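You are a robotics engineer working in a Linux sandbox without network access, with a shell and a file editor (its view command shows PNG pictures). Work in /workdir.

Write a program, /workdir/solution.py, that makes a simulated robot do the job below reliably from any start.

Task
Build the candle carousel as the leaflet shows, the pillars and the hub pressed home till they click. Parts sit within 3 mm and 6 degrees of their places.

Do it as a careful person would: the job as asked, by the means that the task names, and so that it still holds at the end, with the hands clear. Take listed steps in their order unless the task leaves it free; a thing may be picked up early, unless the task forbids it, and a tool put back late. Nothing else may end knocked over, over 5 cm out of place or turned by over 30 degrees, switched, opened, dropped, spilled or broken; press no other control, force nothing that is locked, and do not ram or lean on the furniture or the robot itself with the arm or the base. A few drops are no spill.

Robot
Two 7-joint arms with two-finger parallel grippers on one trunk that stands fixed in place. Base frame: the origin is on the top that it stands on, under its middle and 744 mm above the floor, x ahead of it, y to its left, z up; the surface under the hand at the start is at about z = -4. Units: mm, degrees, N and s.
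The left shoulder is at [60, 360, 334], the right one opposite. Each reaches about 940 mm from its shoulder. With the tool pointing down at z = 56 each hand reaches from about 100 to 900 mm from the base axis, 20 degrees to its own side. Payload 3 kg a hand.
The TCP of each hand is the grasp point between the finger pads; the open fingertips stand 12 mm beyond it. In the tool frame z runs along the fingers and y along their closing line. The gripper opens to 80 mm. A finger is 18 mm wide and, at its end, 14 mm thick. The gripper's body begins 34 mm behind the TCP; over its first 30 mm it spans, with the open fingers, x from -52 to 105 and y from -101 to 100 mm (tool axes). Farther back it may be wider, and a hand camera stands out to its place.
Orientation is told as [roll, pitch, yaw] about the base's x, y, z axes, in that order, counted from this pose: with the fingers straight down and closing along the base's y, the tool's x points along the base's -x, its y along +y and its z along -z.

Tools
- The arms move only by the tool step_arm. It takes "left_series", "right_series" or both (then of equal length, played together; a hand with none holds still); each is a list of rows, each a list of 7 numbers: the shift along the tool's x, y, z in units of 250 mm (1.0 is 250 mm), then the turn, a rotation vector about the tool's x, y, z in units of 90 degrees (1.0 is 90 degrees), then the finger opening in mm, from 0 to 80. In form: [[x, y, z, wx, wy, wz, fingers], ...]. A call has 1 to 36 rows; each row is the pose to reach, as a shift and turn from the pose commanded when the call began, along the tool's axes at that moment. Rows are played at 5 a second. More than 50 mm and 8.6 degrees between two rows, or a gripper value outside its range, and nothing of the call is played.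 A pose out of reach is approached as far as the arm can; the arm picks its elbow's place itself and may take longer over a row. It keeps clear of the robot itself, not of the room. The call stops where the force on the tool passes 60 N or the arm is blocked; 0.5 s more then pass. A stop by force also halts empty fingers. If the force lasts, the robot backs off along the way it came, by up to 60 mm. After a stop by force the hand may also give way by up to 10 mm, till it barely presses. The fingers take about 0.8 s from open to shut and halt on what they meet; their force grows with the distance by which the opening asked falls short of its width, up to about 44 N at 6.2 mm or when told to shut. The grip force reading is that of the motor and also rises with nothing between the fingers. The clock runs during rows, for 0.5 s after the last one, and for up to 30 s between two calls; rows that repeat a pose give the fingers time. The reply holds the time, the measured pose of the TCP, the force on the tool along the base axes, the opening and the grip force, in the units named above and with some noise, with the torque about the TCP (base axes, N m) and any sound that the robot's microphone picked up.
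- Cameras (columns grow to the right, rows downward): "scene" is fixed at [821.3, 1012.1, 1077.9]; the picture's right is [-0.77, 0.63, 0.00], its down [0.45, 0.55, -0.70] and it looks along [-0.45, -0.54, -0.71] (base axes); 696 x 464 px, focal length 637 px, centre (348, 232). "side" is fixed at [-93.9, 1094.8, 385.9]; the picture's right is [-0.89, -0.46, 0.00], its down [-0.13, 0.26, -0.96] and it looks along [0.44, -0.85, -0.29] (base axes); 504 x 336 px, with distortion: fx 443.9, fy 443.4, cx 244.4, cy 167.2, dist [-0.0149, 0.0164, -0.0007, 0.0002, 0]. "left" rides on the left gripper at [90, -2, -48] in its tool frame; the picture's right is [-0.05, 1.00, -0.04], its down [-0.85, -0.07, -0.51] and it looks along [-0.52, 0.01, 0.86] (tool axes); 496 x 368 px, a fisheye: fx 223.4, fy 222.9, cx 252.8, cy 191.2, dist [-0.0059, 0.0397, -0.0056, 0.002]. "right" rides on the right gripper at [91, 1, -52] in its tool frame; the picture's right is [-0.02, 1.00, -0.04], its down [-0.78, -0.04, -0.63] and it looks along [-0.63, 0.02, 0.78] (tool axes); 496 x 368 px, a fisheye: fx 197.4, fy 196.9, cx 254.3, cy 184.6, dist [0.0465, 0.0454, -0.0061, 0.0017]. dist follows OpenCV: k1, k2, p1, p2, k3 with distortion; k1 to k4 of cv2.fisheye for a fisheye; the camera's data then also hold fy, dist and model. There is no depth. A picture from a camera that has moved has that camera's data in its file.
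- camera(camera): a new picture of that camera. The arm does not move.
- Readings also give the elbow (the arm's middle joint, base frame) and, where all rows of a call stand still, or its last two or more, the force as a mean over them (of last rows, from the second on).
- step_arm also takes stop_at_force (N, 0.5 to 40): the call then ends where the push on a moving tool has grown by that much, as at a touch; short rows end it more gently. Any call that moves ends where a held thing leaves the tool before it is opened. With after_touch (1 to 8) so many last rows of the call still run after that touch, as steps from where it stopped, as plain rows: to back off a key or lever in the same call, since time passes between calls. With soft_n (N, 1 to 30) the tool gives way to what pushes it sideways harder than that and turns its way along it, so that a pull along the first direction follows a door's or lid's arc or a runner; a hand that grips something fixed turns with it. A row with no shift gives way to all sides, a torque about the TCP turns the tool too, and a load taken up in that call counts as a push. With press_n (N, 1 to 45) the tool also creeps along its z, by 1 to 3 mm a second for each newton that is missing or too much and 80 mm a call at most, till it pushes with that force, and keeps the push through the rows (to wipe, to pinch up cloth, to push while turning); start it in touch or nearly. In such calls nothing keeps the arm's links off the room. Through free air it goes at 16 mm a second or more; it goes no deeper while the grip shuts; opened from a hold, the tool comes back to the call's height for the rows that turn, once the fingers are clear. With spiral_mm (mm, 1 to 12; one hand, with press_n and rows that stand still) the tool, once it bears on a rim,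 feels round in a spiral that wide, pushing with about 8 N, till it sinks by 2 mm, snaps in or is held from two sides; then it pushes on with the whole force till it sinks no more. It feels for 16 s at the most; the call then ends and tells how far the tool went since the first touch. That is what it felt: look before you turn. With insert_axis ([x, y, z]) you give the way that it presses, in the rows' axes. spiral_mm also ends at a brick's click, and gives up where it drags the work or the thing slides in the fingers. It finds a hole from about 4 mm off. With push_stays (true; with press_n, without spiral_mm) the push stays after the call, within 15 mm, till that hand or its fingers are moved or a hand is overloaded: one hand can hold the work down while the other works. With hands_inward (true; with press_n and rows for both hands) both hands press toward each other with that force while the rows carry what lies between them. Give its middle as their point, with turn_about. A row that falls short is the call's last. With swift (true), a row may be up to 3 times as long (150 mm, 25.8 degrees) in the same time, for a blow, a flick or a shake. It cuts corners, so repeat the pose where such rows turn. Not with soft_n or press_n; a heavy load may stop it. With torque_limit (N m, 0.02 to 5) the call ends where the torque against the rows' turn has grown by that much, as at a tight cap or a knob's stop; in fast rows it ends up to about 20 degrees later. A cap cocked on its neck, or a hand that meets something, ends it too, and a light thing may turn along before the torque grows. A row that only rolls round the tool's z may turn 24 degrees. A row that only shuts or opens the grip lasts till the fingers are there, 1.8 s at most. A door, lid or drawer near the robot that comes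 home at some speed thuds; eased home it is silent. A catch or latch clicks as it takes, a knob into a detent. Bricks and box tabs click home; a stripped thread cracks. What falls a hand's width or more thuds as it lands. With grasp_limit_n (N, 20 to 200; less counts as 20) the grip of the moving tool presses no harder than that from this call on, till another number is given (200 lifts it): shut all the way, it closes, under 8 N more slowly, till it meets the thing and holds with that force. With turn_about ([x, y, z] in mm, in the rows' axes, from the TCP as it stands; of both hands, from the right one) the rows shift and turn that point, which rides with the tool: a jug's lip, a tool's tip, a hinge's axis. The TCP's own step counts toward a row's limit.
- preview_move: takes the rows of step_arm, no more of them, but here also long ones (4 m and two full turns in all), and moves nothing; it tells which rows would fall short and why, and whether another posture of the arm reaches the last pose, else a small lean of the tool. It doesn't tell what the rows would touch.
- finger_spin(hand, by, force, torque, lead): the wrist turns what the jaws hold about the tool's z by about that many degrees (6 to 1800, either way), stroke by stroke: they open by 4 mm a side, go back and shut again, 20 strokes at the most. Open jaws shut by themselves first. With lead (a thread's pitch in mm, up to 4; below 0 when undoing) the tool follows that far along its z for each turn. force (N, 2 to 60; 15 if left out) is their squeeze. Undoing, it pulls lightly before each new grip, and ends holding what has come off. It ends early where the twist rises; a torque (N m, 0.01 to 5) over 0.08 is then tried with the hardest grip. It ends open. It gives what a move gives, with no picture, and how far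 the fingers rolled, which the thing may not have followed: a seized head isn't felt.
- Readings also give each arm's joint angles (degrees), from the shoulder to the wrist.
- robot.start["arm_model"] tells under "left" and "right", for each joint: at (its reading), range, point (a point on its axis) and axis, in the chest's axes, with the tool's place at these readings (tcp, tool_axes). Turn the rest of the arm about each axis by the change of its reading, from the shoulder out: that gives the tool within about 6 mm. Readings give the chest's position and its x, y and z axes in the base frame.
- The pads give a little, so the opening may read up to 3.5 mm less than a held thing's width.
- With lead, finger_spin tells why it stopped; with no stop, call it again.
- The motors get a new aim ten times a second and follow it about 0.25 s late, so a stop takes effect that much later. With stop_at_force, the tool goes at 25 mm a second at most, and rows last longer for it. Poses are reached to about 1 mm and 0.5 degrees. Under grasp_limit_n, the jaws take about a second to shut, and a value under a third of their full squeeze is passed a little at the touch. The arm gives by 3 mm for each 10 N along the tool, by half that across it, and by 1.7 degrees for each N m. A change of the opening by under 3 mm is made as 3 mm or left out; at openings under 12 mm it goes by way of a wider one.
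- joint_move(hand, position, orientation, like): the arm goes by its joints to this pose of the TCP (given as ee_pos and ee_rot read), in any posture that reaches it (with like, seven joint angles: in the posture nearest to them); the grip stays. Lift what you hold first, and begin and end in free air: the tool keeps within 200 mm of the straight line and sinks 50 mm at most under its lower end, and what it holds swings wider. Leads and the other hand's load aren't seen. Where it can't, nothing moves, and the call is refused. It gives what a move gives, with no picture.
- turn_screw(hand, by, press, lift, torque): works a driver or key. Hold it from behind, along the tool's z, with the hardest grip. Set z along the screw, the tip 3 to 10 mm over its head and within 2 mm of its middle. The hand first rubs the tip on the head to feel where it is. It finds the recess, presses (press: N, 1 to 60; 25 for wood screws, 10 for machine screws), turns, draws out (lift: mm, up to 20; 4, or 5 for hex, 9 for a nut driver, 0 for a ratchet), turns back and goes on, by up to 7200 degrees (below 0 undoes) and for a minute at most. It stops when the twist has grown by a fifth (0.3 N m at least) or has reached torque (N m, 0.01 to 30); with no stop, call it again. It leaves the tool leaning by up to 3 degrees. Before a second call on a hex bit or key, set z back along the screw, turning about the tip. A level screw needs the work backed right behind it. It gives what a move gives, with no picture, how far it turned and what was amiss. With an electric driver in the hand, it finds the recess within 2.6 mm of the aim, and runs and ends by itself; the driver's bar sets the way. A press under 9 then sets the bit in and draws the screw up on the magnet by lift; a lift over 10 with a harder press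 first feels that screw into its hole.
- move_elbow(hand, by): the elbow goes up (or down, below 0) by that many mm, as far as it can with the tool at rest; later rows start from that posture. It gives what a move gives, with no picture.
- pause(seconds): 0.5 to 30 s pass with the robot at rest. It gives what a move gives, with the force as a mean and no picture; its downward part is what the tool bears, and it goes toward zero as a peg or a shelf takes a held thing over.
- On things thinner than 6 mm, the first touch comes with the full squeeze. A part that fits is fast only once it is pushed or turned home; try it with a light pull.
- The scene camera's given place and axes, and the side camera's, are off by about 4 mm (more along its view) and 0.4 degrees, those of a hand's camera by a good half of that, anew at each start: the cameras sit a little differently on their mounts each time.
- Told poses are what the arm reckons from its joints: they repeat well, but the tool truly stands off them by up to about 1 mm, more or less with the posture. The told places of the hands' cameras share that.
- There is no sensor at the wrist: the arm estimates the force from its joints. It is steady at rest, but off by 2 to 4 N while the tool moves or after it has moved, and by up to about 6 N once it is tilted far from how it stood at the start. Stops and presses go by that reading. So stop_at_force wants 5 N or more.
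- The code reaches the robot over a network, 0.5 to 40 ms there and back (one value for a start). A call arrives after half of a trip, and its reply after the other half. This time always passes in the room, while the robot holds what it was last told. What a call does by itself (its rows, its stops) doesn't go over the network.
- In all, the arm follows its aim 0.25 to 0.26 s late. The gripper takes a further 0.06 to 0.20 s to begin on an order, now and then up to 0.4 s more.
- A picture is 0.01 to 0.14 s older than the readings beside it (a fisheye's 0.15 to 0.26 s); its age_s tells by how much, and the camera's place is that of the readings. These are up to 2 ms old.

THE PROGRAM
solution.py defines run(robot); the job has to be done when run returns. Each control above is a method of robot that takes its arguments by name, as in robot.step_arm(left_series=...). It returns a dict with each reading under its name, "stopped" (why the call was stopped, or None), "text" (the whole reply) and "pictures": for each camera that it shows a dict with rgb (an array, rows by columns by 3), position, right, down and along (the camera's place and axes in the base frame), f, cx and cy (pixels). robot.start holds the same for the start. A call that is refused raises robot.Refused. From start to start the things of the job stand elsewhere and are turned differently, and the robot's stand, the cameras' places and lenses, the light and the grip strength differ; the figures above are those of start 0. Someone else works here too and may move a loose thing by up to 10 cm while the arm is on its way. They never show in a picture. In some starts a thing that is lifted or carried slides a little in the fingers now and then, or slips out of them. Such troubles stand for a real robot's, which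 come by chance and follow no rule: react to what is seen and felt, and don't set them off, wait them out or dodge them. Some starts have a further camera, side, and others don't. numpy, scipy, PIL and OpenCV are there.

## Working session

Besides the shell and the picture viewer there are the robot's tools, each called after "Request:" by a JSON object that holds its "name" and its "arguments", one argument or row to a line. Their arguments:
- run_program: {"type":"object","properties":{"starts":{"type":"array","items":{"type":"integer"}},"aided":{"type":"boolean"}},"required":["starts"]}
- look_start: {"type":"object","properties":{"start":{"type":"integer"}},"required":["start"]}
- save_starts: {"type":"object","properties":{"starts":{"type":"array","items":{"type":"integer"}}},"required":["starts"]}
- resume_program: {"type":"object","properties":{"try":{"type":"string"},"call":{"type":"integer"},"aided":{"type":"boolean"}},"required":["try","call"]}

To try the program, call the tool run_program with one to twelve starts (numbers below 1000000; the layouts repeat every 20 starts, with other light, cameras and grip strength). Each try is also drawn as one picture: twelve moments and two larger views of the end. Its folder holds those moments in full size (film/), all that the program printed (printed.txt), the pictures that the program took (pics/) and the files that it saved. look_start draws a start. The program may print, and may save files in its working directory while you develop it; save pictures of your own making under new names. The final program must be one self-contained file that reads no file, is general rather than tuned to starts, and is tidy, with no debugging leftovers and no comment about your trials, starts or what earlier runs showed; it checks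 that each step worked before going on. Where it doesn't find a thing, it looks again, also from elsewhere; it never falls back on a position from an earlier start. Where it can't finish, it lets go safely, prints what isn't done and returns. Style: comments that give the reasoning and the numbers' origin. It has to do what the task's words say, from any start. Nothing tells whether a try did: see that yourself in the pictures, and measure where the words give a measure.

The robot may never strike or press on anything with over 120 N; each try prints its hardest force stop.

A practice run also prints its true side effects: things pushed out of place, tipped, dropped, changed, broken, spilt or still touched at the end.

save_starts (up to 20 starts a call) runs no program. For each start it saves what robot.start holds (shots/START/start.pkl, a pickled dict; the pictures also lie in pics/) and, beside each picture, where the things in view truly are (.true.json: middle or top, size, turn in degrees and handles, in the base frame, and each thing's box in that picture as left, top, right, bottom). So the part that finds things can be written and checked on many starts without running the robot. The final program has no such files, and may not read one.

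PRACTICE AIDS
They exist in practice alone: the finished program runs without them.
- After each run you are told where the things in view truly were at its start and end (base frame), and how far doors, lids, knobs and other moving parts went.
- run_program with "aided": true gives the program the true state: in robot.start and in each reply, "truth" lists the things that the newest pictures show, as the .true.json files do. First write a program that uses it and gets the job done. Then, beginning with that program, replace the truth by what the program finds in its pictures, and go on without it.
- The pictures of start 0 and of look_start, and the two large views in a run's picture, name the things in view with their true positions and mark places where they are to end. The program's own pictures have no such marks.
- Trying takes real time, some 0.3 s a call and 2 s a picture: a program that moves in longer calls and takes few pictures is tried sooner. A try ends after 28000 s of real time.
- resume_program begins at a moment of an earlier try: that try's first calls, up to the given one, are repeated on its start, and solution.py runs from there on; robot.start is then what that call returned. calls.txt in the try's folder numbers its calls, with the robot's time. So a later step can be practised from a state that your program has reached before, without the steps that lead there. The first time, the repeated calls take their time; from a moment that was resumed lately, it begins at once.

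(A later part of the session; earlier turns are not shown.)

View /workdir/v/a.png

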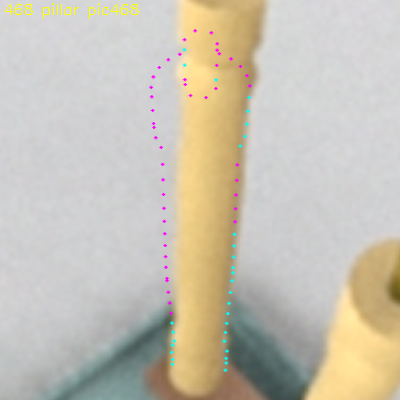

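```bash
cd /workdir/dev && cat > t21.py <<'E'
import pickle,sys
from snapl import load
G,b=load('042_start7',463); globals().update({k:v for k,v in G.items() if k not in('print','__name__')})
L=pickle.load(open('/workdir/runs/042_start7/log.pkl','rb')); w=b.world
V={}; wd={'left':80,'right':80}
for nm,a,o in L:
    if isinstance(o,dict):
        for h in wd: wd[h]=o.get(h+'_gripper_width',wd[h])
    if nm=='camera': p=o['pictures'][a['camera']]; V[p['n']]=View(b.arms[a['camera']=='right'].camera,p,wd[a['camera']])
print(sorted(V))
for t in w.all('pillar'): print(P(t.pose))
t=w.all('pillar')[0]
for ns in [sorted(V)[:4],[n for n in V if 213<=n<=219],[n for n in V if 468<=n<=480]]:
    vs=[V[n] for n in ns]
    for t in w.all('pillar')[:2]:
        ab=pose(t.pose[:3,3]+UP*15); T=hunt(t.shape,vs,t.pose,(2,2,2,8,8,0),ab); S=Sighting([(t.shape,np.eye(4))],vs,T,(4,4,3,6,6,0),(),ab,5); print(ns,P(S.pose),S.pose[:3,2].round(2),round(S.agreement,2))
E
python3 t21.py; grep 'PICK\|PLACE' ../runs/042_start7/printed.txt | cut -c1-130; grep -n 'pillar' ../src/i_plan.py
```

```text
[7, 10, 13, 16, 21, 24, 27, 30, 33, 37, 41, 45, 52, 56, 60, 64, 70, 74, 82, 86, 92, 101, 110, 114, 125, 128, 138, 145, 149, 161, 164, 168, 175, 190, 197, 201, 212, 216, 219, 223, 229, 232, 242, 251, 255, 263, 269, 278, 282, 285, 291, 296, 301, 305, 315, 319, 325, 331, 340, 346, 350, 355, 360, 366, 379, 385, 389, 397, 402, 405, 418, 427, 431, 439, 444, 450, 463, 468, 471, 474, 477, 480, 484, 487, 490, 493, 498, 501, 504, 507, 512, 515, 518, 521, 526, 529, 532, 535, 540, 543, 546, 549, 554, 557, 560, 563]
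[451.6 317.7   5.1] lean 0.2 yaw -0.0
[442.6 269.4   6.3] lean 0.1 yaw 0.0
[371.2 210.3  10.9] lean 87.6 yaw 170.2
[7, 10, 13, 16] [451.7 317.7   5.7] lean 0.1 yaw -0.0 [0. 0. 1.] 0.85
[7, 10, 13, 16] [442.6 269.3   5.2] lean 0.3 yaw -0.0 [0. 0. 1.] 0.88
[216, 219] [450.2 318.    6.7] lean 10.7 yaw -0.4 [0.17 0.07 0.98] 0.9
[216, 219] [442.4 270.1   5. ] lean 0.2 yaw -0.0 [ 0. -0.  1.] 0.95
[468, 471, 474, 477, 480] [450.  317.2   7.2] lean 10.9 yaw -0.4 [0.17 0.08 0.98] 0.95
[468, 471, 474, 477, 480] [442.1 269.5   5.6] lean 0.2 yaw 0.0 [0. 0. 1.] 0.96
[64 102s] PICK spindle left [423. 124. 188.] yaw -30 tilt 2 cost 0.0 q [ 33. -12.  -0. 145.   1.  49.   2.] cpu 24
[82 123s] PLACE spindle left [397. -69. 202.] yaw -50 tilt -0 cost 0.0 q [ 52.   5.   0. 125.  -0.  50.   2.] cpu 24
[104 149s] PICK disc right [225. 180.  37.] yaw 60 tilt 0 cost 0.2 q [ 73.  26.   0. 124.   0.  31.  13.] cpu 28
[120 171s] PLACE disc right [ 371. -134.   69.] yaw 34 tilt 0 cost 0.3 q [ 36.   4.   0. 159.  -1.  17.   3.] cpu 28
[138 190s] PICK disc right [ 372. -135.   63.] yaw -87 tilt 71 cost 2.7 q [ 10.  13.   0. 155.  93.  70.  12.] cpu 29
[155 209s] PLACE disc right [397. -70.  75.] yaw 94 tilt 71 cost 14.0 q [ 58.  21.  -0. 109. -36. 113. -29.] cpu 30
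[193 270s] PICK bell left [235. 333.  42.] yaw 48 tilt 42 cost 0.3 q [-10.  -2.  -7. 166.  25.  55.  10.] cpu 43
[207 285s] PLACE bell left [364. -66.  91.] yaw -143 tilt 42 cost 12.1 q [ 65.  22.  -0. 124. -51.  58. -40.] cpu 43
[219 304s] PLACE bell left [364. -66.  91.] yaw -143 tilt 42 cost 12.1 q [ 65.  22.  -0. 124. -51.  58. -40.] cpu 45
[245 348s] PICK toadstool right [201. 252.  43.] yaw -24 tilt 42 cost 1.4 q [ 68.  36.   1. 107.  57.  52.  50.] cpu 56
[258 365s] PLACE toadstool right [410. -42.  93.] yaw 15 tilt 38 cost 9.8 q [ 37.  25.  -0. 114.  13.  77.  15.] cpu 56
[285 394s] PICK tree right [287. 284.  36.] yaw -42 tilt 15 cost 8.7 q [ 68.  39.   0. 100.  23.  38.  93.] cpu 62
[296 411s] PICK tree right [287. 284.  35.] yaw -42 tilt 15 cost 19.6 q [68. 39.  0. 99. 23. 39. 93.] cpu 66
[311 434s] PLACE tree right [ 411. -100.   88.] yaw -98 tilt 14 cost 7.3 q [ 44.   4.  -3. 154.  41.  12.  99.] cpu 66
[321 449s] PLACE tree right [408. -98.  99.] yaw -32 tilt 11 cost 18.6 q [ 36.   4.  -1. 147.  19.  34.  51.] cpu 69
[340 471s] PICK candle right [335. 187.  57.] yaw -60 tilt 20 cost 1.0 q [ 62.  27.   0. 119.  38.  28.  89.] cpu 73
[355 488s] PLACE candle right [423.   1.  74.] yaw 45 tilt 20 cost 0.2 q [ 45.  23.   0. 120.   0.  57.  -1.] cpu 73
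[379 510s] PICK candle right [344. 230.  59.] yaw -84 tilt 20 cost 1.2 q [ 79.  33. -15. 113.  46.  24. 111.] cpu 74
[397 529s] PLACE candle right [ 444. -129.   75.] yaw -15 tilt 20 cost 1.1 q [ 28.  13.  -0. 136.  19.  47.  27.] cpu 75
[421 557s] PICK candle left [352. 275.  58.] yaw -108 tilt 30 cost 0.6 q [ 26.  -5.   5. 165. -50.  39. -32.] cpu 77
[439 576s] PLACE candle left [322. -82.  75.] yaw -147 tilt 30 cost 0.6 q [ 66.  19.   0. 129. -43.  46. -46.] cpu 78
[463 600s] PICK pillar left [452. 318. 145.] yaw 36 tilt 0 cost 0.4 q [  6. -15.  -0. 155.   0.  39.  42.] cpu 79
30:    "pillar": [Grip((0, 0, 148), 16, 36, STEEP, range(0, 360, 12))],
48:    "pillar": [Grip((0, 0, z), 16.5, 34, UPENDED) for z in (95, 60)],
```

```bash
cd /workdir && rm -f v/a.png; python3 dev/pics.py 042_start7:13,70,110,125,197,201; ls runs/042_start7/film | head -20
```

```text
00_0s.png
01_36s.png
02_71s.png
03_107s.png
04_138s.png
05_196s.png
06_245s.png
07_345s.png
08_426s.png
09_588s.png
10_691s.png
11_792s.png
```

View /workdir/v/a.png

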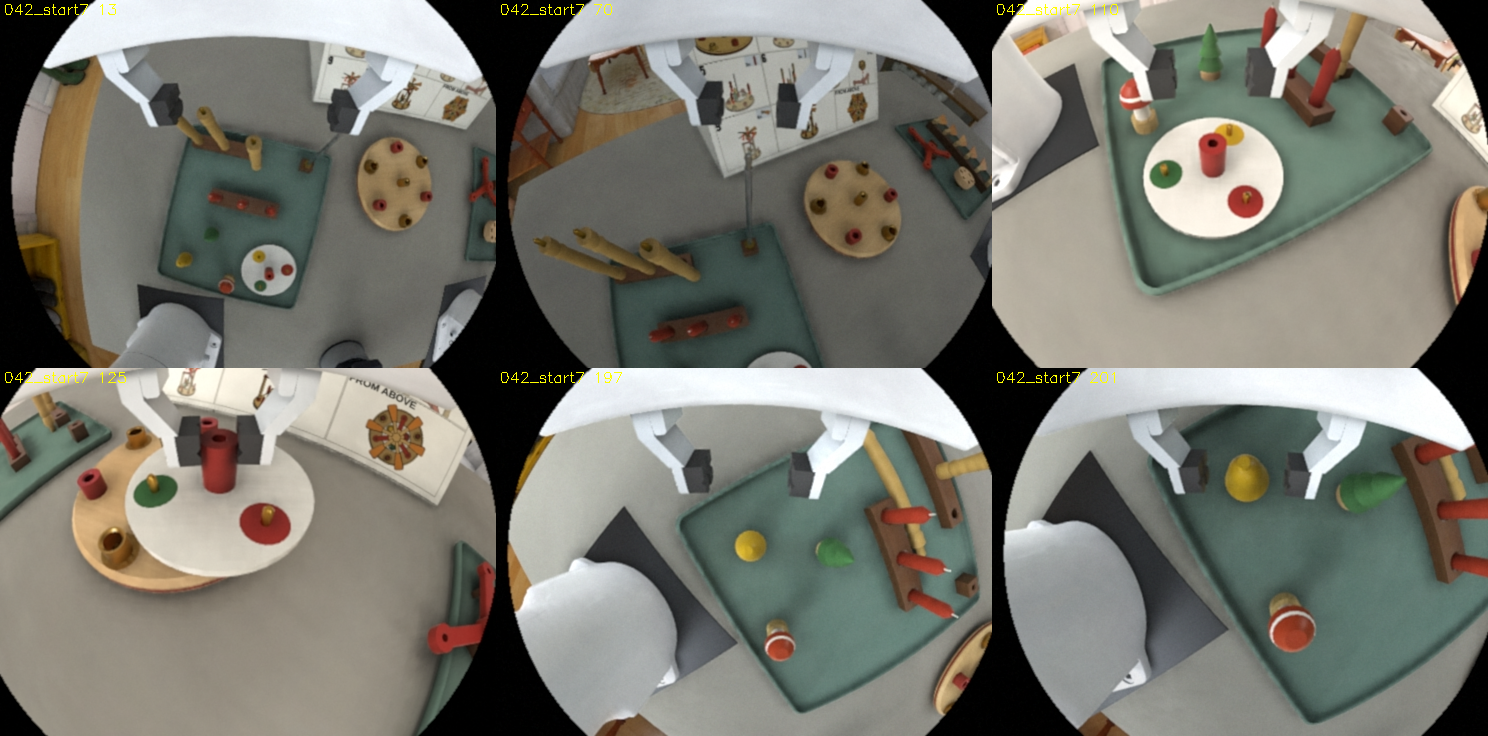

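```bash
cd /workdir && cat src/c_kin.py src/h_arm.py
```

```text
class Chain:
    """An arm's kinematics, from robot.start["arm_model"]; it serves to choose postures."""

    def __init__(self, model, chest):
        self.zero = np.array(model["at"], float)
        self.low, self.high = np.array(model["range"], float).T
        self.points = apply(chest, model["point"])
        self.axes = unit(np.array(model["axis"], float) @ chest[:3, :3].T)
        tool = Rotation.from_matrix(np.array(model["tool_axes"], float).T).as_matrix()
        self.tool = chest @ pose(model["tcp"], tool)
        self.shoulder = self.points[0]

    def forward(self, joints):
        """The tool's pose, and a point on each joint's axis with that axis."""
        R, t = np.eye(3), np.zeros(3)
        points, axes = np.empty((7, 3)), np.empty((7, 3))
        for i, change in enumerate(joints - self.zero):
            points[i], axes[i] = R @ self.points[i] + t, R @ self.axes[i]
            R = R @ turn(self.axes[i] * change)
            t = points[i] - R @ self.points[i]
        return pose(t, R) @ self.tool, points, axes

    def is_easy(self, joints):
        """Whether every joint has some degrees left; nearer to a limit the robot swings its elbow out."""
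        return joints is not None and np.minimum(joints - self.low, self.high - joints).min() > 2.5

    def solve(self, goal, seed, tidying=0):
        """Joints near seed that reach goal, or None.

        For the first tidying steps the spare freedom raises the elbow (third joint to 0) and avoids limits.
        """
        joints = np.array(seed, float)
        for step in range(tidying + 30):
            T, points, axes = self.forward(joints)
            # 300 mm of shift count like one radian of turn.
            miss = np.r_[(goal[:3, 3] - T[:3, 3]) / 300, cv2.Rodrigues(goal[:3, :3] @ T[:3, :3].T)[0].ravel()]
            if step > tidying and norm(miss) < 0.002:
                return joints
            J = np.vstack([np.cross(axes, T[:3, 3] - points).T / 300, axes.T])
            back = J.T @ np.linalg.inv(J @ J.T + 0.002 * np.eye(6))
            change = np.degrees(back @ miss)
            if step < tidying:
                wish = np.clip(joints, self.low + 20, self.high - 20) - joints
                wish[2] = -0.4 * joints[2]
                change += wish - back @ (J @ wish)
            change *= min(1.0, 25 / max(np.abs(change).max(), 1e-9))
            joints = np.clip(joints + change, self.low + 1, self.high - 1)
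        return None

    def postures(self, goal):
        """The distinct elbow-up postures that reach goal, the least twisted forearm first."""
        found = []
        heading = bearing(goal[:3, 3] - 200 * goal[:3, 2] - self.shoulder) * self.axes[0, 2]
        for twist in (0, 100, -100):
            seed = vec(heading, 0, 0, 130, twist, 60, -45)
            # The last joint only rolls the tool, so its seed follows from the roll that is missing.
            T, _, axes = self.forward(seed)
            x_axis = turn_onto(goal[:3, 2], T[:3, 2]) @ goal[:3, 0]
            seed[6] += np.degrees(np.arctan2(np.cross(T[:3, 0], x_axis) @ axes[6], T[:3, 0] @ x_axis))
            joints = self.solve(goal, seed, tidying=14)
            # With a straight wrist and a twisted forearm the arm can hardly lift the tool.
            if not self.is_easy(joints) or abs(joints[2]) > 20 or (joints[5] < 8 and abs(joints[4]) > 30):
                continue
            if all(norm(joints - other) > 40 for other in found):
                found.append(joints)
        return sorted(found, key=lambda joints: abs(joints[4]))



# ---------------------------------------------------------------------------
# An arm: its readings, its clearance from things, and moves that keep that clearance
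# ---------------------------------------------------------------------------
CAMERA_POST = np.array([(20, 0, 40, 65), (-20, 0, 200, 45), (-60, 0, 360, 45)], float)  # between the shoulders
BERTH = 50  # the robot lets its arms come no closer to each other
WRIST_BERTH = 270  # nor a wrist to the other shoulder
TRAVEL_GAP = 22  # kept from everything on the way, where the path is known less well than at its ends


class Arm:
    def __init__(self, robot, name, world):
        self.robot, self.name, self.world = robot, name, world
        self.side = 1 if name == "left" else -1
        self.other = None
        self.rest = pose((240, 690 * self.side, 470), tool_axes(60 * self.side))  # out of the other arm's way
        start = robot.start
        chest = pose(start["chest position"], np.array(start["chest axes"], float).T)
        self.chain = Chain(start["arm_model"][name], chest)
        self.read(start)
        self.opening, self.heard = 80.0, set()
        self.known_width = 0.0  # the opening when the held part was last seen
        self.camera = Camera(start["pictures"][name], self.pose)
        self.barred = np.zeros((0, 4))  # balls round the points to which the robot found no way
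        self._hands = {}

    def read(self, reply):
        axes = Rotation.from_euler("xyz", reply[self.name + "_ee_rot"], degrees=True).as_matrix()
        self.pose = pose(reply[self.name + "_ee_pos"], axes @ FINGERS_DOWN)
        self.joints = vec(*reply[self.name + "_joint angles"])
        self.force = vec(*reply[self.name + "_wrist_force"])
        self.width = reply[self.name + "_gripper_width"]

    def call(self, control, **arguments):
        try:
            reply = getattr(self.robot, control)(**arguments)
        except self.robot.Refused as refusal:
            raise Refused(f"{control} was refused: {refusal}") from None
        self.read(reply)
        self.other.read(reply)
        self.heard |= set(re.findall("[a-z]+", str(reply.get("heard", ""))))
        holder = self.other if self.other.held else self
        thing = holder.held
        # The thinnest part, the spindle, reads 3.5 to 6 mm, and the fingers may shut on it when another part leaves.
        if thing and holder.width < (8 if thing.kind in THREADED else 2):
            thing.attach(None)
            thing.lost, thing.staged = True, False
            holder.grip(holder.known_width + 4)
            raise Slipped(f"the {thing.kind} left the fingers")
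        return reply

    @property
    def held(self):
        return next((thing for thing in self.world.things if thing.parent is self), None)

    @property
    def has_slid(self):
        return self.held and abs(self.width - self.known_width) > 1

    def look(self):
        self.call("pause", seconds=0.5)  # a picture is up to 0.26 s older than its readings
        view = View(self.camera, self.robot.camera(camera=self.name)["pictures"][self.name], self.width)
        view.load = self.riders(self.pose)[1:] + [(finger_shape(self.other.width), self.other.pose)]
        return view

    def line(self, path, speed=150.0, dwell=0, **options):
        """Moves straight to a pose, or through a list of them, at speed (mm/s), then stands for dwell rows."""
        stops = [np.eye(4), *(inverse(self.pose) @ np.reshape(path, (-1, 4, 4)))]
        rows = []
        for A, B in zip(stops, stops[1:]):
            count = max(5 * norm((B - A)[:3, 3]) / speed, norm(turn_of(A[:3, :3].T @ B[:3, :3])) / 8)
            count = int(np.clip(np.ceil(count), 1, (36 - dwell) // (len(stops) - 1)))
            poses = [between(A, B, (k + 1) / count) for k in range(count)]
            rows += [np.r_[T[:3, 3] / 250, turn_of(T[:3, :3]) / 90, self.opening].tolist() for T in poses]
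        return self.call("step_arm", **{self.name + "_series": rows + rows[-1:] * dwell}, **options)

    def move(self, path, speed=150.0):
        """A move through free air."""
        self.expect_arrival(self.line(path, speed), np.reshape(path, (-1, 4, 4))[-1])

    def expect_arrival(self, reply, goal):
        if reply["stopped"] or norm((goal - self.pose)[:3, 3]) > 6:
            self.call("pause", seconds=1)  # emptied fingers need this long to show it
            if not self.has_slid:
                raise Failed(f"the {self.name} arm stopped: {reply['stopped'] or 'out of reach'}")
        if self.has_slid:
            raise Changed(f"the {self.held.kind} slid in the fingers")

    def feel(self, goal, speed=25.0, force=7):
        """A slow straight move that ends at a touch; tells by how many mm it fell short.

        The force reading is off by up to 4 N in motion, so a touch counts only if it comes again in its place.
        """
        for _ in range(4):
            before = self.pose
            if not self.line(goal, speed, stop_at_force=force)["stopped"] or norm((self.pose - before)[:3, 3]) < 1.5:
                break
        return norm((goal - self.pose)[:3, 3])

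    def settle(self, goal, carried=np.eye(4)):
        """Brings a frame that rides on the tool to goal, mending what the joints' friction leaves over."""
        free = self.force
        self.move(goal @ inverse(carried), 100)
        for _ in range(3):
            miss = goal[:3, 3] - (self.pose @ carried)[:3, 3]
            if (norm(miss[:2]) < 0.25 and abs(miss[2]) < 0.6) or norm(self.force - free) > 9:
                break
            self.move(shifted(self.pose, miss))

    def grip(self, opening, **options):
        opening = float(np.clip(opening, 0, 80))
        if opening != self.opening:
            self.opening = opening
            self.line(self.pose, dwell=1, **options)

    def hand(self, opening):
        key = round(opening), *self.camera.mount[:3, 3].round()
        if key not in self._hands:
            self._hands[key] = hand_shape(key[0], vec(*key[1:]))
        return self._hands[key]

    def links(self, joints):
        """Balls that cover the forearm and the wrist."""
        tool, points, axes = self.chain.forward(joints)
        elbow, wrist, cheek = points[3], points[4], points[4] - 75 * axes[5]
        balls = [(*elbow, 85), (*wrist, 75), (*cheek, 62), (*apply(tool, (0, 0, -215)), 62)]
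        return np.array(balls + [(*(elbow + share * (cheek - elbow)), 70) for share in (0.25, 0.5, 0.75)])

    def fixtures(self, without=()):
        """Balls that cover the things, the post and the shoulders."""
        columns = [(*arm.chain.shoulder[:2], z, radius + berth) for arm, berth in ((self, 0), (self.other, BERTH))
                   for z, radius in ((30, 85), (110, 75), (190, 75), (arm.chain.shoulder[2], 100))]
        return np.vstack([self.world.obstacles(without), CAMERA_POST, columns])

    def surroundings(self):
        """Balls that cover all that this arm must keep off: the fixtures and the other arm."""
        hand = apply(self.other.pose, self.other.hand(80).skin[::6])
        other = np.vstack([self.other.links(self.other.joints), np.c_[hand, np.zeros(len(hand))]])
        load = self.other.held.skin if self.other.held else np.zeros((0, 3))
        return np.vstack([self.fixtures(), self.barred, other + (0, 0, 0, BERTH), np.c_[load, np.zeros(len(load))]])

    def gap(self, shape, T, balls):
        """How far a shape at T stays from the balls, up to 30 mm."""
        near = balls[norm(balls[:, :3] - apply(T, shape.middle)) - balls[:, 3] < shape.radius + 30]
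        centres, big = apply(inverse(T), near[:, :3]), near[:, 3] > 30
        distance = shape.distance(centres)
        if big.any():  # that bound is too low so far from the shape
            distance[big] = cdist(centres[big], shape.skin).min(1)
        return (distance - near[:, 3]).min(initial=30)

    def link_gap(self, joints, balls):
        links = self.links(joints)
        gaps = (cdist(links[:, :3], balls[:, :3]) - balls[:, 3]).min(1)
        return min((np.minimum(gaps, links[:, 2] - self.world.table) - links[:, 3]).min(),
                   norm(links[1, :3] - self.other.chain.shoulder) - WRIST_BERTH)

    def riders(self, tool):
        return [(self.hand(self.width), tool)] + ([(self.held.shape, tool @ self.held.local)] if self.held else [])

    def room(self, tool, balls):
        """How far the hand and what it holds stay from the balls and above what isn't known."""
        return min(min(self.gap(shape, T, balls), apply(T, shape.skin)[:, 2].min() - self.world.floor)
                   for shape, T in self.riders(tool))

    def rooms(self, tool, balls):
        """How far they stay from the things, and from the robot, whose balls are the big ones."""
        return vec(*(min(self.gap(shape, T, balls[(balls[:, 3] > 30) == big]) for shape, T in self.riders(tool))
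                     for big in (False, True)))

    def is_clear(self, joints, balls):
        return self.room(self.chain.forward(joints)[0], balls) > TRAVEL_GAP and self.link_gap(joints, balls) > 5

    def can_step(self, goal):
        """Whether a short straight move to goal is free and within reach."""
        joints, balls = self.chain.solve(goal, self.joints), self.surroundings()
        return (self.chain.is_easy(joints) and self.link_gap(joints, balls) > 5
                and all(self.room(between(self.pose, goal, share), balls) > 8 for share in (0.25, 0.5, 0.75, 1)))

    def ways_up(self, joints, balls):
        """Yields the ways from this posture up into clear air, as (tool poses, last posture).

        They bend aside where they must, first of all away from a shoulder, which bulges and folds the elbow.
        """
        path = [self.chain.forward(joints)[0]]
        outward = bearing(min((path[0][:3, 3] - arm.chain.shoulder for arm in (self, self.other)), key=norm))
        room = self.rooms(path[0], balls)
        for _ in range(10):
            if self.is_clear(joints, balls):
                yield path, joints
            for angle, aside in [(0, 0), *product((0, 180, 90, -90), (15, 35))]:
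                T = shifted(path[-1], polar(aside, outward + angle, 40))
                higher, needed = self.chain.solve(T, joints), np.minimum(8, room if aside else room - 4)
                if (self.chain.is_easy(higher) and self.link_gap(higher, balls) > min(0, self.link_gap(joints, balls))
                        and all((self.rooms(between(path[-1], T, share), balls) > needed).all()
                                for share in ((0.33, 0.67, 1) if aside else (1,)))):
                    break
            else:
                return
            path, joints = [*path, T], higher

    def can_leave(self, joints, balls):
        """Whether a way up leads as high as most things reach."""
        return any(path[-1][2, 3] > self.world.table + 200 for path, _ in self.ways_up(joints, balls))

    def route(self, start, posture):
        """The lowest way between postures: (path up, postures before and after crossing over, path down), or None."""
        balls = self.surroundings()
        pairs = product(self.ways_up(start, balls), self.ways_up(posture, balls))
        for (up, first), (down, last) in sorted(pairs, key=lambda pair: np.hypot(len(pair[0][0]), len(pair[1][0]))):
            shares = np.linspace(0, 1, 3 + int(np.abs((last - first) * (2, 2, 2, 2, 1, 1, 0.5)).max() / 4))
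            if all(self.is_clear(first + share * (last - first), balls) for share in [*shares[3::4], *shares]):
                return up[1:], first, last, down[-2::-1]
        return None

    def climb(self):
        """Backs out of a tight spot, upward or along the fingers, and leaves the elbow to the robot.

        Tells whether the hand has moved.
        """
        def room_toward(way):
            return np.min([self.rooms(shifted(self.pose, far * way), balls) for far in (13, 27, 40)], axis=0)

        balls, start = self.surroundings(), self.pose
        needed = np.minimum(3, self.rooms(start, balls) - 4)
        for _ in range(8):
            ways = [way for way in (UP, -self.pose[:3, 2]) if (room_toward(way) > needed).all()]
            if not ways or self.can_leave(self.joints, balls):
                break
            self.move(shifted(self.pose, 40 * max(ways, key=lambda way: room_toward(way).sum())), 100)
        return norm((self.pose - start)[:3, 3]) > 10

    def travel(self, posture, route=None):
        """Rises as far as needed, crosses over by the joints and comes down to the posture."""
        route = route or self.route(self.joints, posture) or (self.climb() and self.route(self.joints, posture))
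        if not route:
            # A detour with the hand high up and far out, where it has room to turn.
            via = (self.joints + posture) / 2
            via[1:6] = -10, 0, 100, 0, 90
            first, route = self.route(self.joints, via), self.route(via, posture)
            if not (first and route):
                raise Failed(f"the {self.name} arm has no free way")
            self.travel(via, first)
        up, first, last, down = route
        if up:
            self.move(up, 210)
            if np.abs(self.joints - first).max() > 25:  # the robot has put its elbow elsewhere
                return self.travel(posture)
        # Short legs keep the robot's own path close to the one that was checked.
        first = self.joints
        legs = 1 + int(np.abs((last - first) * (1, 1, 1, 1, 1, 1, 0.5)).max() / 80)
        for leg in range(1, legs + 1):
            self.swing(first + (last - first) * leg / legs)
        self.barred = self.barred[:0]
        if down:
            self.move(down)

    def swing(self, joints):
        T = self.chain.forward(joints)[0]
        angles = Rotation.from_matrix(T[:3, :3] @ FINGERS_DOWN).as_euler("xyz", degrees=True)
        try:
            reply = self.call("joint_move", hand=self.name, position=T[:3, 3].tolist(),
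                              orientation=angles.tolist(), like=joints.tolist())
        except Refused:
            self.barred = np.vstack([self.barred, (*T[:3, 3], 40)])
            raise
        self.expect_arrival(reply, T)

    @property
    def is_parked(self):
        return norm(self.rest[:3, 3] - self.pose[:3, 3]) < 30

    def park(self):
        if not self.is_parked:
            self.travel(self.chain.postures(self.rest)[0])

    def viewpoint(self, eye, yaw, tilt):
        """The tool's pose that brings the camera to eye."""
        axes = tool_axes(yaw, tilt)
        return pose(eye - axes @ self.camera.mount[:3, 3], axes)

    def look_from(self, choices):
        """A view from the first of these tool poses that can be reached, else None."""
        balls = self.surroundings()
        for goal in choices:
            for posture in self.chain.postures(goal)[:1] if self.room(goal, balls) > TRAVEL_GAP else []:
                route = self.is_clear(posture, balls) and self.route(self.joints, posture)
                if route:
                    self.travel(posture, route)
                    return self.look()
        return None

    def look_past(self, distance):
        """Views from both sides of where the hand stands, past what it holds."""
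        here, views = self.pose, []
        ahead = bearing(here[:3, 1]) - 90
        for side in (-1, 1):
            choices = (shifted(here, polar(distance, ahead + side * angle, up)) for up in (0, 15) for angle in (60, 90, 30))
            aside = next(filter(self.can_step, choices), None)
            if aside is not None:
                self.move(aside)
                views.append(self.look())
                self.move(here)
        return views

    def look_at(self, point, distances, turns):
        """A view of a point, from the first distance and (yaw, tilt) of the hand that can be reached, as a list."""
        ray = unit(vec(-0.4, 0, 1))  # along it, in the tool's frame, the camera looks well past the fingers
        view = self.look_from(self.viewpoint(point - far * (tool_axes(*turned) @ ray), *turned)
                              for far, turned in product(distances, turns))
        return [view] if view else []

    def look_around(self, point, distance=260.0, sides=(-50, 50)):
        """Views of a point from above, one from each side of the line from the shoulder."""
        heading, views = bearing(point - self.chain.shoulder), []
        for side in sides:
            turns = [(heading + share * side, tilt) for share, tilt in ((1, 0), (1.7, 0), (1, 15), (0.5, 40))]
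            views += self.look_at(point, distance + vec(0, 70, 150, 250), turns)
        return views

    def look_across(self, point):
        """A view from the side, under the other hand, after which this arm parks again."""
        facing = bearing(self.chain.shoulder - point)  # tilted at this yaw, the fingers point away from the shoulder
        turns = product(facing - self.side * vec(40, 70, 10, 100, -30), (80, 95, 60))
        views = self.look_at(point, (230, 290, 360), list(turns))
        self.park()
        return views
```

```bash
cd /workdir && python3 dev/calls.py 042_start7 right 152 197 | cut -c1-170
```

```text
152 step_ 373.1 -135.3 63.9 F 1.7 -2.3 -0.4 w 27.7 q 10 24 0 151 94 71 5 [0.8, 0.3, -0.6]
153 step_ 372.1 -136.7 63.3 F 1.8 -2.4 -0.1 w 27.7 q 10 24 0 151 94 71 5 [-0.5, -0.7, -0.3]
154 step_ 372.1 -136.5 63.4 F 1.5 -2.1 0.4 w 14.8 q 10 24 0 151 94 71 5 [0.0, 0.0, 0.0]
155 step_ 372.0 -136.5 71.4 F 1.2 -1.5 -0.5 w 14.8 q 10 23 0 152 94 71 6 [7.6, 0.0, -2.6]
156 step_ 371.6 -135.8 311.8 F 2.6 -0.9 1.1 w 14.8 q 10 -26 0 162 80 73 46 [227.3, 0.3, -77.2]
157 joint 291.5 -109.6 270.2 F 0.9 -0.1 -0.4 w 14.8 q 30 -4 4 134 22 95 8 
158 joint 396.8 -69.4 315.4 F -1.2 -0.3 0.6 w 14.8 q 57 18 2 107 -38 117 -32 
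159 step_ 397.1 -70.6 274.2 F -0.3 0.8 0.6 w 14.8 q 56 21 2 109 -37 113 -28 [-38.0, -0.5, 13.5]
160 pause 397.2 -70.6 274.7 F -0.3 0.8 0.6 w 14.8 q 56 21 2 109 -37 113 -28 
162 step_ 489.3 -9.3 275.3 F 1.2 0.6 -1.2 w 14.8 q 55 39 0 81 -42 118 -38 [-18.0, -95.3, -52.0]
163 pause 488.8 -9.5 275.2 F 1.4 0.6 -1.0 w 14.8 q 55 39 0 82 -42 118 -38 
165 step_ 397.3 -70.6 274.2 F 1.1 -2.9 0.7 w 14.8 q 56 21 3 109 -37 113 -28 [17.6, 95.2, 52.4]
166 step_ 298.4 -21.5 274.9 F -0.1 -1.4 0.2 w 14.8 q 62 22 8 108 -28 119 -19 [-17.2, 95.5, -52.1]
167 pause 298.9 -21.8 274.9 F -0.1 -1.4 0.4 w 14.8 q 62 22 8 108 -28 119 -20 
169 step_ 397.6 -70.5 274.6 F 0.0 -0.1 -1.2 w 14.8 q 57 21 1 109 -37 113 -28 [17.4, -95.1, 51.8]
170 step_ 389.0 -70.7 258.5 F -0.6 -0.6 -0.5 w 14.8 q 58 23 2 109 -37 113 -27 [-15.5, 8.1, 5.2]
171 step_ 390.1 -70.6 258.6 F -1.3 -0.4 -0.7 w 14.8 q 58 23 2 109 -37 113 -27 [-0.2, -0.4, 0.2]
172 step_ 389.2 -70.9 257.4 F -1.7 -0.2 -1.0 w 14.8 q 58 23 2 109 -37 113 -27 [-0.3, 0.7, 0.3]
173 step_ 388.9 -70.7 258.3 F -1.1 -0.3 -1.2 w 14.8 q 58 23 2 109 -37 113 -27 [0.8, -0.2, -0.3]
174 pause 388.9 -70.8 258.2 F -1.2 -0.6 -1.2 w 14.8 q 58 23 2 109 -37 113 -27 
176 step_ 389.9 -71.0 252.8 F -1.9 -1.7 -1.0 w 14.8 q 57 24 2 109 -36 112 -27 [-5.2, -0.6, 1.7]
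177 step_ 389.7 -70.9 252.8 F -1.6 -1.7 -1.2 w 14.8 q 57 24 2 109 -36 112 -27 [-0.1, 0.4, 0.0]
178 step_ 389.4 -71.1 228.4 F -0.7 0.4 -0.1 w 14.8 q 57 26 2 109 -36 110 -25 [-23.5, 0.1, 7.2]
179 step_ 396.8 -70.4 226.5 F -0.7 0.3 -1.3 w 14.8 q 57 27 1 108 -36 110 -25 [-2.1, -7.4, 0.3]
180 step_ 396.8 -69.9 89.9 F -1.4 -0.7 -0.2 w 14.8 q 56 43 2 105 -36 100 -18 [-131.0, -0.2, 39.0]
181 step_ 396.6 -69.9 88.7 F -0.7 -0.6 0.1 w 14.8 q 56 43 2 105 -36 100 -18 [-0.9, 0.1, 0.7]
182 step_ 396.9 -71.0 88.9 F -0.3 0.0 -0.5 w 14.8 q 56 43 2 105 -36 100 -18 [0.3, -0.0, 0.4]
183 step_ 395.5 -70.1 88.7 F 0.2 -0.7 -0.3 w 14.8 q 56 43 2 105 -36 100 -18 [-0.2, 0.2, -0.6]
184 step_ 397.5 -70.9 88.3 F -0.1 -0.3 -0.3 w 14.8 q 56 43 2 105 -36 100 -18 [0.3, -1.1, 0.3]
185 step_ 397.0 -69.6 74.7 F -0.9 -0.6 3.0 w 14.8 q 55 45 2 104 -36 99 -18 [-14.5, 0.7, 3.8]
186 step_ 396.7 -69.8 74.6 F -0.9 -0.9 -0.1 w 30.8 q 56 45 2 104 -36 99 -18 [0.0, 0.0, 0.0]
187 step_ 394.3 -41.8 82.7 F 0.3 -1.8 -0.4 w 30.8 q 57 47 2 99 -35 103 -19 [0.0, 0.0, -30.0]
188 step_ 394.3 -41.5 127.9 F -0.9 -1.5 -1.4 w 30.8 q 57 41 3 101 -35 106 -21 [43.1, 0.4, -13.1]
189 pause 394.5 -41.5 127.7 F -0.8 -1.2 -1.5 w 30.8 q 57 41 3 101 -35 106 -21 
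191 step_ 394.8 -41.1 288.1 F 0.9 -0.2 0.0 w 30.8 q 57 25 4 101 -37 119 -29 [152.9, 1.5, -46.4]
192 joint 474.2 -432.0 376.9 F 1.1 1.5 1.4 w 30.8 q 6 -4 -6 116 -19 101 -15 
193 joint 240.0 -689.5 470.1 F 0.0 -2.7 0.4 w 30.8 q -60 -33 -1 130 0 83 -1 
194 step_ 240.2 -689.5 470.1 F 0.0 -2.8 0.3 w 30.8 q -60 -33 -1 130 0 83 -1 
195 joint 240.0 -689.6 470.2 F -0.4 -2.6 -0.2 w 30.8 q -60 -33 -1 130 0 83 -1 
196 pause 240.2 -689.5 470.2 F -0.3 -2.8 -0.2 w 30.8 q -60 -33 -1 130 0 83 -1 
```

```bash
cd /workdir/dev && cat > gaps.py <<'E'
"gaps.py run from to [limit]: recorded clearances of links and hands to things"
import pickle,sys,re
from snapl import load
run=sys.argv[1]; a,z=map(int,sys.argv[2:4]); lim=float(sys.argv[4]) if len(sys.argv)>4 else 25
S=pickle.load(open(f'/workdir/runs/{run}/snaps.pkl','rb')); n=max(k for k in S if k<=a)
G,b=load(run,n); globals().update({k:v for k,v in G.items() if k not in('print','__name__','run')})
L=pickle.load(open(f'/workdir/runs/{run}/log.pkl','rb')); w=b.world
m=re.search(r'^RESUME=\((\d+)',open(f'/workdir/runs/{run}/solution.py').read(),re.M); n0=int(m[1]) if m else 0
for i,(nm,k,o) in enumerate(L):
    if a<=i+n0<=z and isinstance(o,dict) and 'left_ee_pos' in o and nm not in('pause','camera'):
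        for arm in b.arms:
            arm.read(o); links=arm.links(arm.joints); out=[]
            for t in w.resting():
                g=cdist(links[:,:3],t.skin).min(1)-links[:,3]; h=arm.hand(arm.width).distance(apply(inverse(arm.pose),t.skin)).min()
                if min(g.min(),h)<lim and t.kind not in('base','disc','spindle'): out.append(f'{t.kind}{t.pose[:2,3].round()} link{g.argmin()} {g.min():.0f} hand {h:.0f}')
            if out: print(i+n0,arm.name,arm.pose[:3,3].round(),'wrist',links[1,:3].round(),'cheek',links[2,:3].round(),*out)
E
python3 gaps.py 042_start7 155 197 40; cat ../src/i_plan.py
```

```text
155 right [ 372. -136.   71.] wrist [ 374. -305.  221.] cheek [ 300. -313.  213.] crown[ 405. -381.] link3 46 hand 37 tray[ 345. -498.] link3 63 hand 32
180 right [397. -70.  90.] wrist [360. 102. 231.] cheek [432.  99. 253.] pillar[410. 213.] link3 11 hand 65
181 right [397. -70.  89.] wrist [358. 102. 230.] cheek [429. 100. 252.] pillar[410. 213.] link3 12 hand 65
182 right [397. -71.  89.] wrist [359. 100. 230.] cheek [431.  98. 252.] pillar[410. 213.] link3 13 hand 66
183 right [396. -70.  89.] wrist [357. 101. 230.] cheek [429.  99. 252.] pillar[410. 213.] link3 13 hand 65
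184 right [398. -71.  88.] wrist [359. 100. 229.] cheek [431.  98. 251.] pillar[410. 213.] link3 13 hand 66
185 right [397. -70.  75.] wrist [361. 102. 215.] cheek [433. 100. 236.] pillar[410. 213.] link3 12 hand 65 candle[335. 187.] link3 31 hand 50
186 right [397. -70.  75.] wrist [360. 103. 215.] cheek [432. 100. 237.] pillar[410. 213.] link3 12 hand 65 candle[335. 187.] link3 31 hand 50
187 right [394. -42.  83.] wrist [357. 130. 222.] cheek [428. 127. 245.] pillar[410. 213.] link3 -13 hand 43 candle[335. 187.] link3 25 hand 42 candle[344. 230.] link3 40 hand 61
188 right [394. -42. 128.] wrist [354. 130. 267.] cheek [425. 127. 292.] pillar[410. 213.] link3 -5 hand 42


# ---------------------------------------------------------------------------
# Planning one part's move: which part, which seat, which arm, and from which side
# ---------------------------------------------------------------------------
class Seat:
    """A place on another thing. The part goes in over its last depth mm and fits again after period degrees."""

    def __init__(self, kind, owner, local, depth, period):
        self.kind, self.owner, self.local, self.depth, self.period = kind, owner, local, depth, period

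    @property
    def pose(self):
        return self.owner.pose @ self.local

    def height_of(self, thing):
        return (inverse(self.pose) @ thing.pose)[2, 3]


# point: lies between the pads. width: of the part there. opening: on the way to it.
# tilts: of the hand against the part's axis, the best first. turns: about that axis. rolls: of the closing line toward it.
Grip = namedtuple("Grip", "point width opening tilts turns rolls", defaults=(range(0, 360, 6), (0,)))
STEEP = (0, 10, -10, 17, 24, -20, 32, 40, 48)
LEANING = (20, 25, 15, 30, 36, 42, 50, -20, -30, 8, -10, 0)  # the wrist leans away from the spindle
VANE_BLOCK = (18.5, 0, 34)
# Each kind's grips, the best first; the higher ones keep the gripper's body over close neighbours.
GRIPS = {
    # Tall parts are held as far down as that body, 34 mm behind the TCP, allows.
    "spindle": [Grip((0, 0, 192), 6, 28, STEEP)],
    "pillar": [Grip((0, 0, 148), 16, 36, STEEP, range(0, 360, 12))],
    "disc": [Grip((0, 0, 34), 17, 32, STEEP), Grip((0, 0, 39), 17, 32, STEEP)],
    "toadstool": [Grip((0, 0, 41), 28, 44, LEANING), Grip((0, 0, 45), 28, 38, LEANING)],
    "bell": [Grip((0, 0, 39), 20, 40, LEANING), Grip((0, 0, 44), 19, 32, LEANING)],
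    # At the rims of its tiers; its slopes would squeeze it out.
    "tree": [Grip((0, 0, 33.5), 22.8, 40, LEANING), Grip((0, 0, 49), 15.8, 30, LEANING)],
    "candle": [Grip((0, 0, z), 14, 30, LEANING, range(0, 360, 12)) for z in (56, 66)],
    "crown": [Grip((0, 0, 22), 28, 44, STEEP)],
    "hub": [Grip((0, 0, 34), 58, 76, STEEP, range(0, 360, 15)), Grip((0, 0, 42), 58, 70, STEEP)],
    "vane": [Grip(VANE_BLOCK, 12, 28, STEEP, (0, 180))],
}
# On its way down the spindle the disc is held from the side: below 65 degrees the spindle meets the camera.
SIDE_GRIP = Grip((0, 0, 28), 17, 28, (71,))
# A part that has fallen over is taken by its foot, which leaves the usual grip free for the other hand.
UPENDED = [sign * tilt for tilt in (*range(100, 181, 10), *range(90, 39, -10)) for sign in (1, -1)]
FOOT_GRIPS = {
    **dict.fromkeys(SPOTS, [Grip((0, 0, 3.5), 22, 42, UPENDED)]),
    "spindle": [Grip((0, 0, z), 6, 24, UPENDED) for z in (60, 100, 140)],
    "pillar": [Grip((0, 0, z), 16.5, 34, UPENDED) for z in (95, 60)],
    "candle": [Grip((0, 0, z), 14, 30, UPENDED) for z in (22, 8)],
    "crown": [Grip(polar(50, angle, 4.5), 14.6, 32, UPENDED, (angle, angle + 180)) for angle in (90, 210, 330)],
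    "hub": [Grip((0, 0, 1), 17, 34, UPENDED)],
    "vane": [Grip((0, 0, z), 8, 24, UPENDED, (90, 270)) for z in (5, 2)],
    "disc": [],
}
RACK_GRIP = Grip((0, 0, 27), 22, 46, (0,))
HAND_GAP = 130  # from this far apart one hand goes straight to the other
EASY_REACH = 300  # nearer to its shoulder a hand comes down to the table only with a tilt of 20 degrees or more


class Stand:
    """The hand at one end of a move: at grasp in the frame of its subject, which is a thing or a seat."""

    def __init__(self, arm, subject, grasp, opening, rise, balls):
        self.arm, self.subject, self.grasp, self.rise, self.balls = arm, subject, grasp, rise, balls
        self.tool, self.cost, hand = subject.pose @ grasp, np.inf, arm.hand(opening)
        loose = isinstance(subject, Thing) and subject.parent is None
        if loose:  # a part that lies flat is taken with the very tips, which just clear its ground
            sunk = subject.skin[:, 2].min() + 1 - apply(self.tool, hand.skin)[:, 2].min()
            if sunk > 13:
                return
            self.tool = shifted(self.tool, UP * max(sunk, 0))
            self.grasp = inverse(subject.pose) @ self.tool
        wrist = apply(self.tool, (0, 0, -215)) - arm.chain.shoulder
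        if norm(wrist[:2]) > 200 and norm(wrist) < 800:
            body = apply(self.tool, hand.skin[hand.skin[:, 2] < -30])
            clutter = arm.world.table + (RACK_TOP if loose else RIM_TOP)
            gap = min(arm.gap(hand, self.tool, balls), body[:, 2].min() - clutter)
            # The pictures place things to 2 mm; from 14 mm on, more room is worth nothing.
            if gap > 2:
                self.cost = max(14 - gap, 0) ** 2 / 6 + max(norm(wrist) - 620, 0) / 15
                self.cost += abs(wrap(bearing(self.tool[:3, 1]) - 90 - bearing(wrist))) / 120  # the wrist's roll
                self.cost += 10 * sum(np.abs((self.tool - T) / (1, 1, 1, 50)).max() < 0.4 for T in arm.world.failures)

    @cached_property
    def posture(self):
        """The joints rise mm above this stand, if the arm can come straight down from there; else None.

        Near the shoulder, or in the other hand, a part can be reached only along the tilted fingers.
        """
        arm, back = self.arm, -self.tool[:3, 2]
        ways = [UP, back / back[2]] if isinstance(self.subject, Thing) and back[2] > 0.6 else [UP]
        if self.subject is arm.other.held:
            ways = [back]
        for way, joints in product(ways, arm.chain.postures(self.tool)):
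            for lift in np.linspace(0, self.rise, 3 + int(self.rise / 80)):
                T = shifted(self.tool, way * lift)
                joints = arm.chain.solve(T, joints)
                if not arm.chain.is_easy(joints) or arm.link_gap(joints, self.balls) < 8:
                    break
                if way is not UP and arm.gap(arm.hand(40), T, self.balls) < 2:
                    break
            else:
                if arm.can_leave(joints, self.balls):
                    return joints
        return None

    def confirm(self, tool):
        """The clearances hold only near the pose for which they were worked out."""
        change = inverse(self.tool) @ tool
        if norm(change[:3, 3]) > 12 or norm(turn_of(change[:3, :3])) > 10:
            raise Changed("a close look calls for another plan")

    @property
    def strain(self):
        """What the posture adds to the cost: a swung or folded elbow, a twisted or straight wrist leave few ways out."""
        if self.posture is None:
            return np.inf
        _, _, swing, fold, twist, bend, _ = self.posture
        excess = abs(swing) - 15, fold - 160, fold - 168, abs(twist) - 50, 10 - bend
        return np.maximum(excess, 0) @ (0.2, 0.3, 2, 0.1, 0.3)


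Move = namedtuple("Move", "cost pick place grip")
NO_MOVE = Move(np.inf, None, None, None)


def cheapest(moves, best):
    """The cheapest of these moves and the best one so far; postures take long to find, so they come last."""
    for move in sorted(moves, key=lambda move: move.cost):
        cost = move.cost
        for end in filter(None, (move.pick, move.place)):
            cost += end.strain if cost < best.cost else 0
        if cost < best.cost:
            best = move._replace(cost=cost)
    return best


def grasp_of(grip, scale, turned, tilt, roll=0):
    return pose(vec(*grip.point) * scale, turn(UP * turned) @ turn((roll, 0, 0)) @ tool_axes(0, tilt))


def plan_picks(world, arm, things, grip, grasps):
    """Yields (key, stand) for the grasps, on each of the things, at which the open hand has room."""
    shape, giver, hand = things[0].shape, arm.other, arm.hand(grip.opening)
    for thing in things:
        in_rack = thing.kind == "vane" and not world.is_fallen("vane", thing.pose)  # its grip ends just above that
        balls = arm.fixtures([thing] + world.all("tray") * in_rack)
        for key, grasp in grasps.items():
            rise = HAND_GAP if giver.held else max(thing.skin[:, 2].max() - (thing.pose @ grasp)[2, 3] + 35, 50)
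            stand = Stand(arm, thing, grasp, grip.opening, rise, balls)
            if stand.cost < np.inf:
                room = shape.clearance(hand, stand.grasp)
                for opening in (giver.width, giver.width + 10) if giver.held else ():
                    room = min(room, 0.5 * giver.hand(opening).clearance(hand, thing.local @ grasp) - 0.5)
                stand.cost += 2 * max(3 - room, 0)
                if room > 0.5:
                    yield key, stand


def plan_move(world, arms, things, seats, grips):
    """The cheapest move of one of the things to one of the seats; a part that is held already has no pick."""
    holder, grip, best = next((arm for arm in arms if arm.held), None), grips[0], NO_MOVE
    # The part will have left its old place, and the side grip is made to pass the spindle.
    passed = things + (world.all("spindle") if grip is SIDE_GRIP else [])
    for rank, tilt in enumerate(grip.tilts[:1] if holder else grip.tilts):
        for arm in [holder] if holder else sorted(arms, key=lambda arm: arm.is_parked):
            reluctance = 2 * rank + arm.is_parked
            if reluctance >= best.cost:
                continue
            if holder:  # a vane fits only one way round
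                turns = [0] if arm.held.kind == "vane" else grip.turns
                grasps = {turned: upright((0, 0, 0), turned) @ inverse(arm.held.local) for turned in turns}
                picks = [(0, None, 0)]
            else:
                grasps = {turned: grasp_of(grip, world.scale, turned, tilt) for turned in grip.turns}
                picks = [(turned, stand, stand.cost) for turned, stand in plan_picks(world, arm, things, grip, grasps)
                         if reluctance + stand.cost < best.cost]
            balls, opening, moves = arm.fixtures(passed), (arm.width if holder else grip.width) + 7, []
            for seat, turned in product(seats, grasps):
                fitting = [(pick, cost) for azimuth, pick, cost in picks if (azimuth - turned) % seat.period == 0]
                if fitting:
                    place = Stand(arm, seat, grasps[turned], opening, seat.depth + 25, balls)
                    moves += [Move(reluctance + cost + place.cost, pick, place, grip) for pick, cost in fitting]
            best = cheapest(moves, best)
    return best if best.place or holder or len(grips) < 2 else plan_move(world, arms, things, seats, grips[1:])


def ground_grasps(grip, scale, lying):
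    """The wide gripper gets down to a lying part only from above and with its closing line about level."""
    grasps = {key: grasp_of(grip, scale, *key) for key in product(grip.turns, grip.tilts, grip.rolls)}
    return {key: T for key, T in grasps.items() if abs((lying @ T)[2, 1]) < 0.15 < -(lying @ T)[2, 2]}


def plan_rescue(world, arms, thing):
    """A pick of a fallen part by its foot; else, to move it to where there is room, by its middle or its ends."""
    grips, height, best = FOOT_GRIPS[thing.kind], 2 * thing.shape.middle[2] / world.scale, NO_MOVE
    stopgaps = [grip._replace(tilts=[*STEEP, *UPENDED]) for grip in GRIPS[thing.kind]]
    if thing.kind in SPOTS:
        stopgaps.append(Grip((0, 0, height / 2), height, height + 16, (0,), rolls=(90, -90, 80, -80, 100, -100)))
    for (rank, grip), arm in product(enumerate(grips + stopgaps), arms):
        reluctance = 40 * (rank >= len(grips))
        if reluctance < best.cost:
            picks = plan_picks(world, arm, [thing], grip, ground_grasps(grip, world.scale, thing.pose))
            best = cheapest([Move(reluctance + stand.cost + grip.tilts.index(tilt) / 3, stand, None, grip)
                             for (_, tilt, _), stand in picks], best)
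    return best


def plan_rest(world, arm, lying):
    """A move that sets the held part, as it was lying, on the bare table between the trays.

    Its pick is the one to follow, for which there has to be room too.
    """
    thing, base, balls, moves = arm.held, world.the("base"), arm.fixtures(), []
    lying = shifted(lying, -vec(*apply(lying, thing.shape.middle)[:2], apply(lying, thing.shape.skin)[:, 2].min()))
    grip = (FOOT_GRIPS[thing.kind] * int(lean_of(lying) > 45) + GRIPS[thing.kind])[0]
    again = min(ground_grasps(grip, world.scale, lying).values(), key=lambda T: (lying @ T)[2, 2],
                default=inverse(thing.local))
    for x, y, yaw in product(range(180, 601, 30), (-30, 0, 30), range(0, 360, 20)):
        seat = Seat(thing.kind, base, inverse(base.pose) @ upright((x, y, world.table), yaw) @ lying, 0, 360)
        if arm.gap(thing.shape, seat.pose, balls) > 15:
            place = Stand(arm, seat, inverse(thing.local), arm.width + 16, 50, balls)
            pick = Stand(arm, seat, again, grip.opening, 50, balls)
            moves.append(Move(place.cost + pick.cost, pick, place, grip))
    return cheapest(moves, NO_MOVE)


def meeting_poses(arm):
    """Yields tool poses, over the carousel, at which the held part points to the other hand as far as the fingers do."""
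    foot = -arm.held.local[:3, 2]
    facing, half = np.copysign(1, foot[0]), angle_between(foot, UP) / 2
    for more, swing in product((0, 20, -20), (0, 30, -30)):
        yield pose((400, 0, 400), tool_axes(swing - 90 * arm.side * facing, -facing * min(half + more, 85)))


def plan_tray_path(world, arm, vanes):
    """Two poses through which the tray can be slid so that these vanes are far enough from the shoulder, or None."""
    tray, shoulder = world.the("tray"), arm.chain.shoulder
    balls = world.obstacles([tray, *world.on_tray()])
    balls = balls[balls[:, 2] < world.table + 40]
    balls[:, 2] = world.table + 2
    grips = apply(inverse(tray.pose), [apply(vane.pose, VANE_BLOCK) for vane in vanes])

    def moved(x, y, yaw):
        return shifted(tray.pose @ upright((0, 0, 0), yaw), (x, y, 0))

    def gaps(T):
        """To each ball, and to the plate under the arm, which ends 100 mm ahead of the shoulder."""
        return np.r_[tray.shape.distance(apply(inverse(T), balls[:, :3])) - balls[:, 3],
                     apply(T, tray.shape.skin)[:, 0].min() - shoulder[0] - 100]

    needed = np.minimum(gaps(tray.pose) - 2, 15)
    # The table reaches over 200 mm beyond the tray's far and outer sides. A degree of turn counts like 4 mm.
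    goals = sorted(grid(range(0, 201, 20), range(-160, 21, 20), (0, 15, 30)), key=lambda goal: norm(goal * (1, 1, 4)))
    for distance, goal in product((EASY_REACH + 20, EASY_REACH - 10, EASY_REACH - 40), goals[1:]):
        if norm((apply(moved(*goal), grips) - shoulder)[:, :2]).min() > distance:
            for corner in goal * [(0.5, 0.5, 0.5), (0.4, 1, 0.5), (0.2, 1, 0), (0, 1, 0)]:
                way = [*np.linspace(goal, corner, 6), *np.linspace(corner, 0, 6)]
                if all((gaps(moved(*point)) > needed).all() for point in way):
                    return [moved(*corner), moved(*goal)]
    return None


def plan_tray_grip(world, arm, path):
    """The best stand at an empty hole of the rack from which the hand can follow the tray's path."""
    tray, stands = world.the("tray"), []
    balls, beyond = arm.fixtures([tray]), arm.fixtures([tray, *world.on_tray()])
    for x, yaw in product((125, 75, 25, -25), (0, 180)):
        grasp = pose((vec(x, 0, 0) + RACK_GRIP.point) * world.scale, tool_axes(yaw))
        stand = Stand(arm, tray, grasp, RACK_GRIP.opening, 50, balls)
        if stand.cost + stand.strain < np.inf:
            if all(arm.chain.is_easy(arm.chain.solve(T @ grasp, stand.posture))
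                   and arm.gap(arm.hand(RACK_GRIP.opening), T @ grasp, beyond) > 15 for T in path):
                stands.append(stand)
    if not stands:
        raise Failed("the hand can't take the tray")
    return min(stands, key=lambda stand: stand.cost + stand.strain)
```

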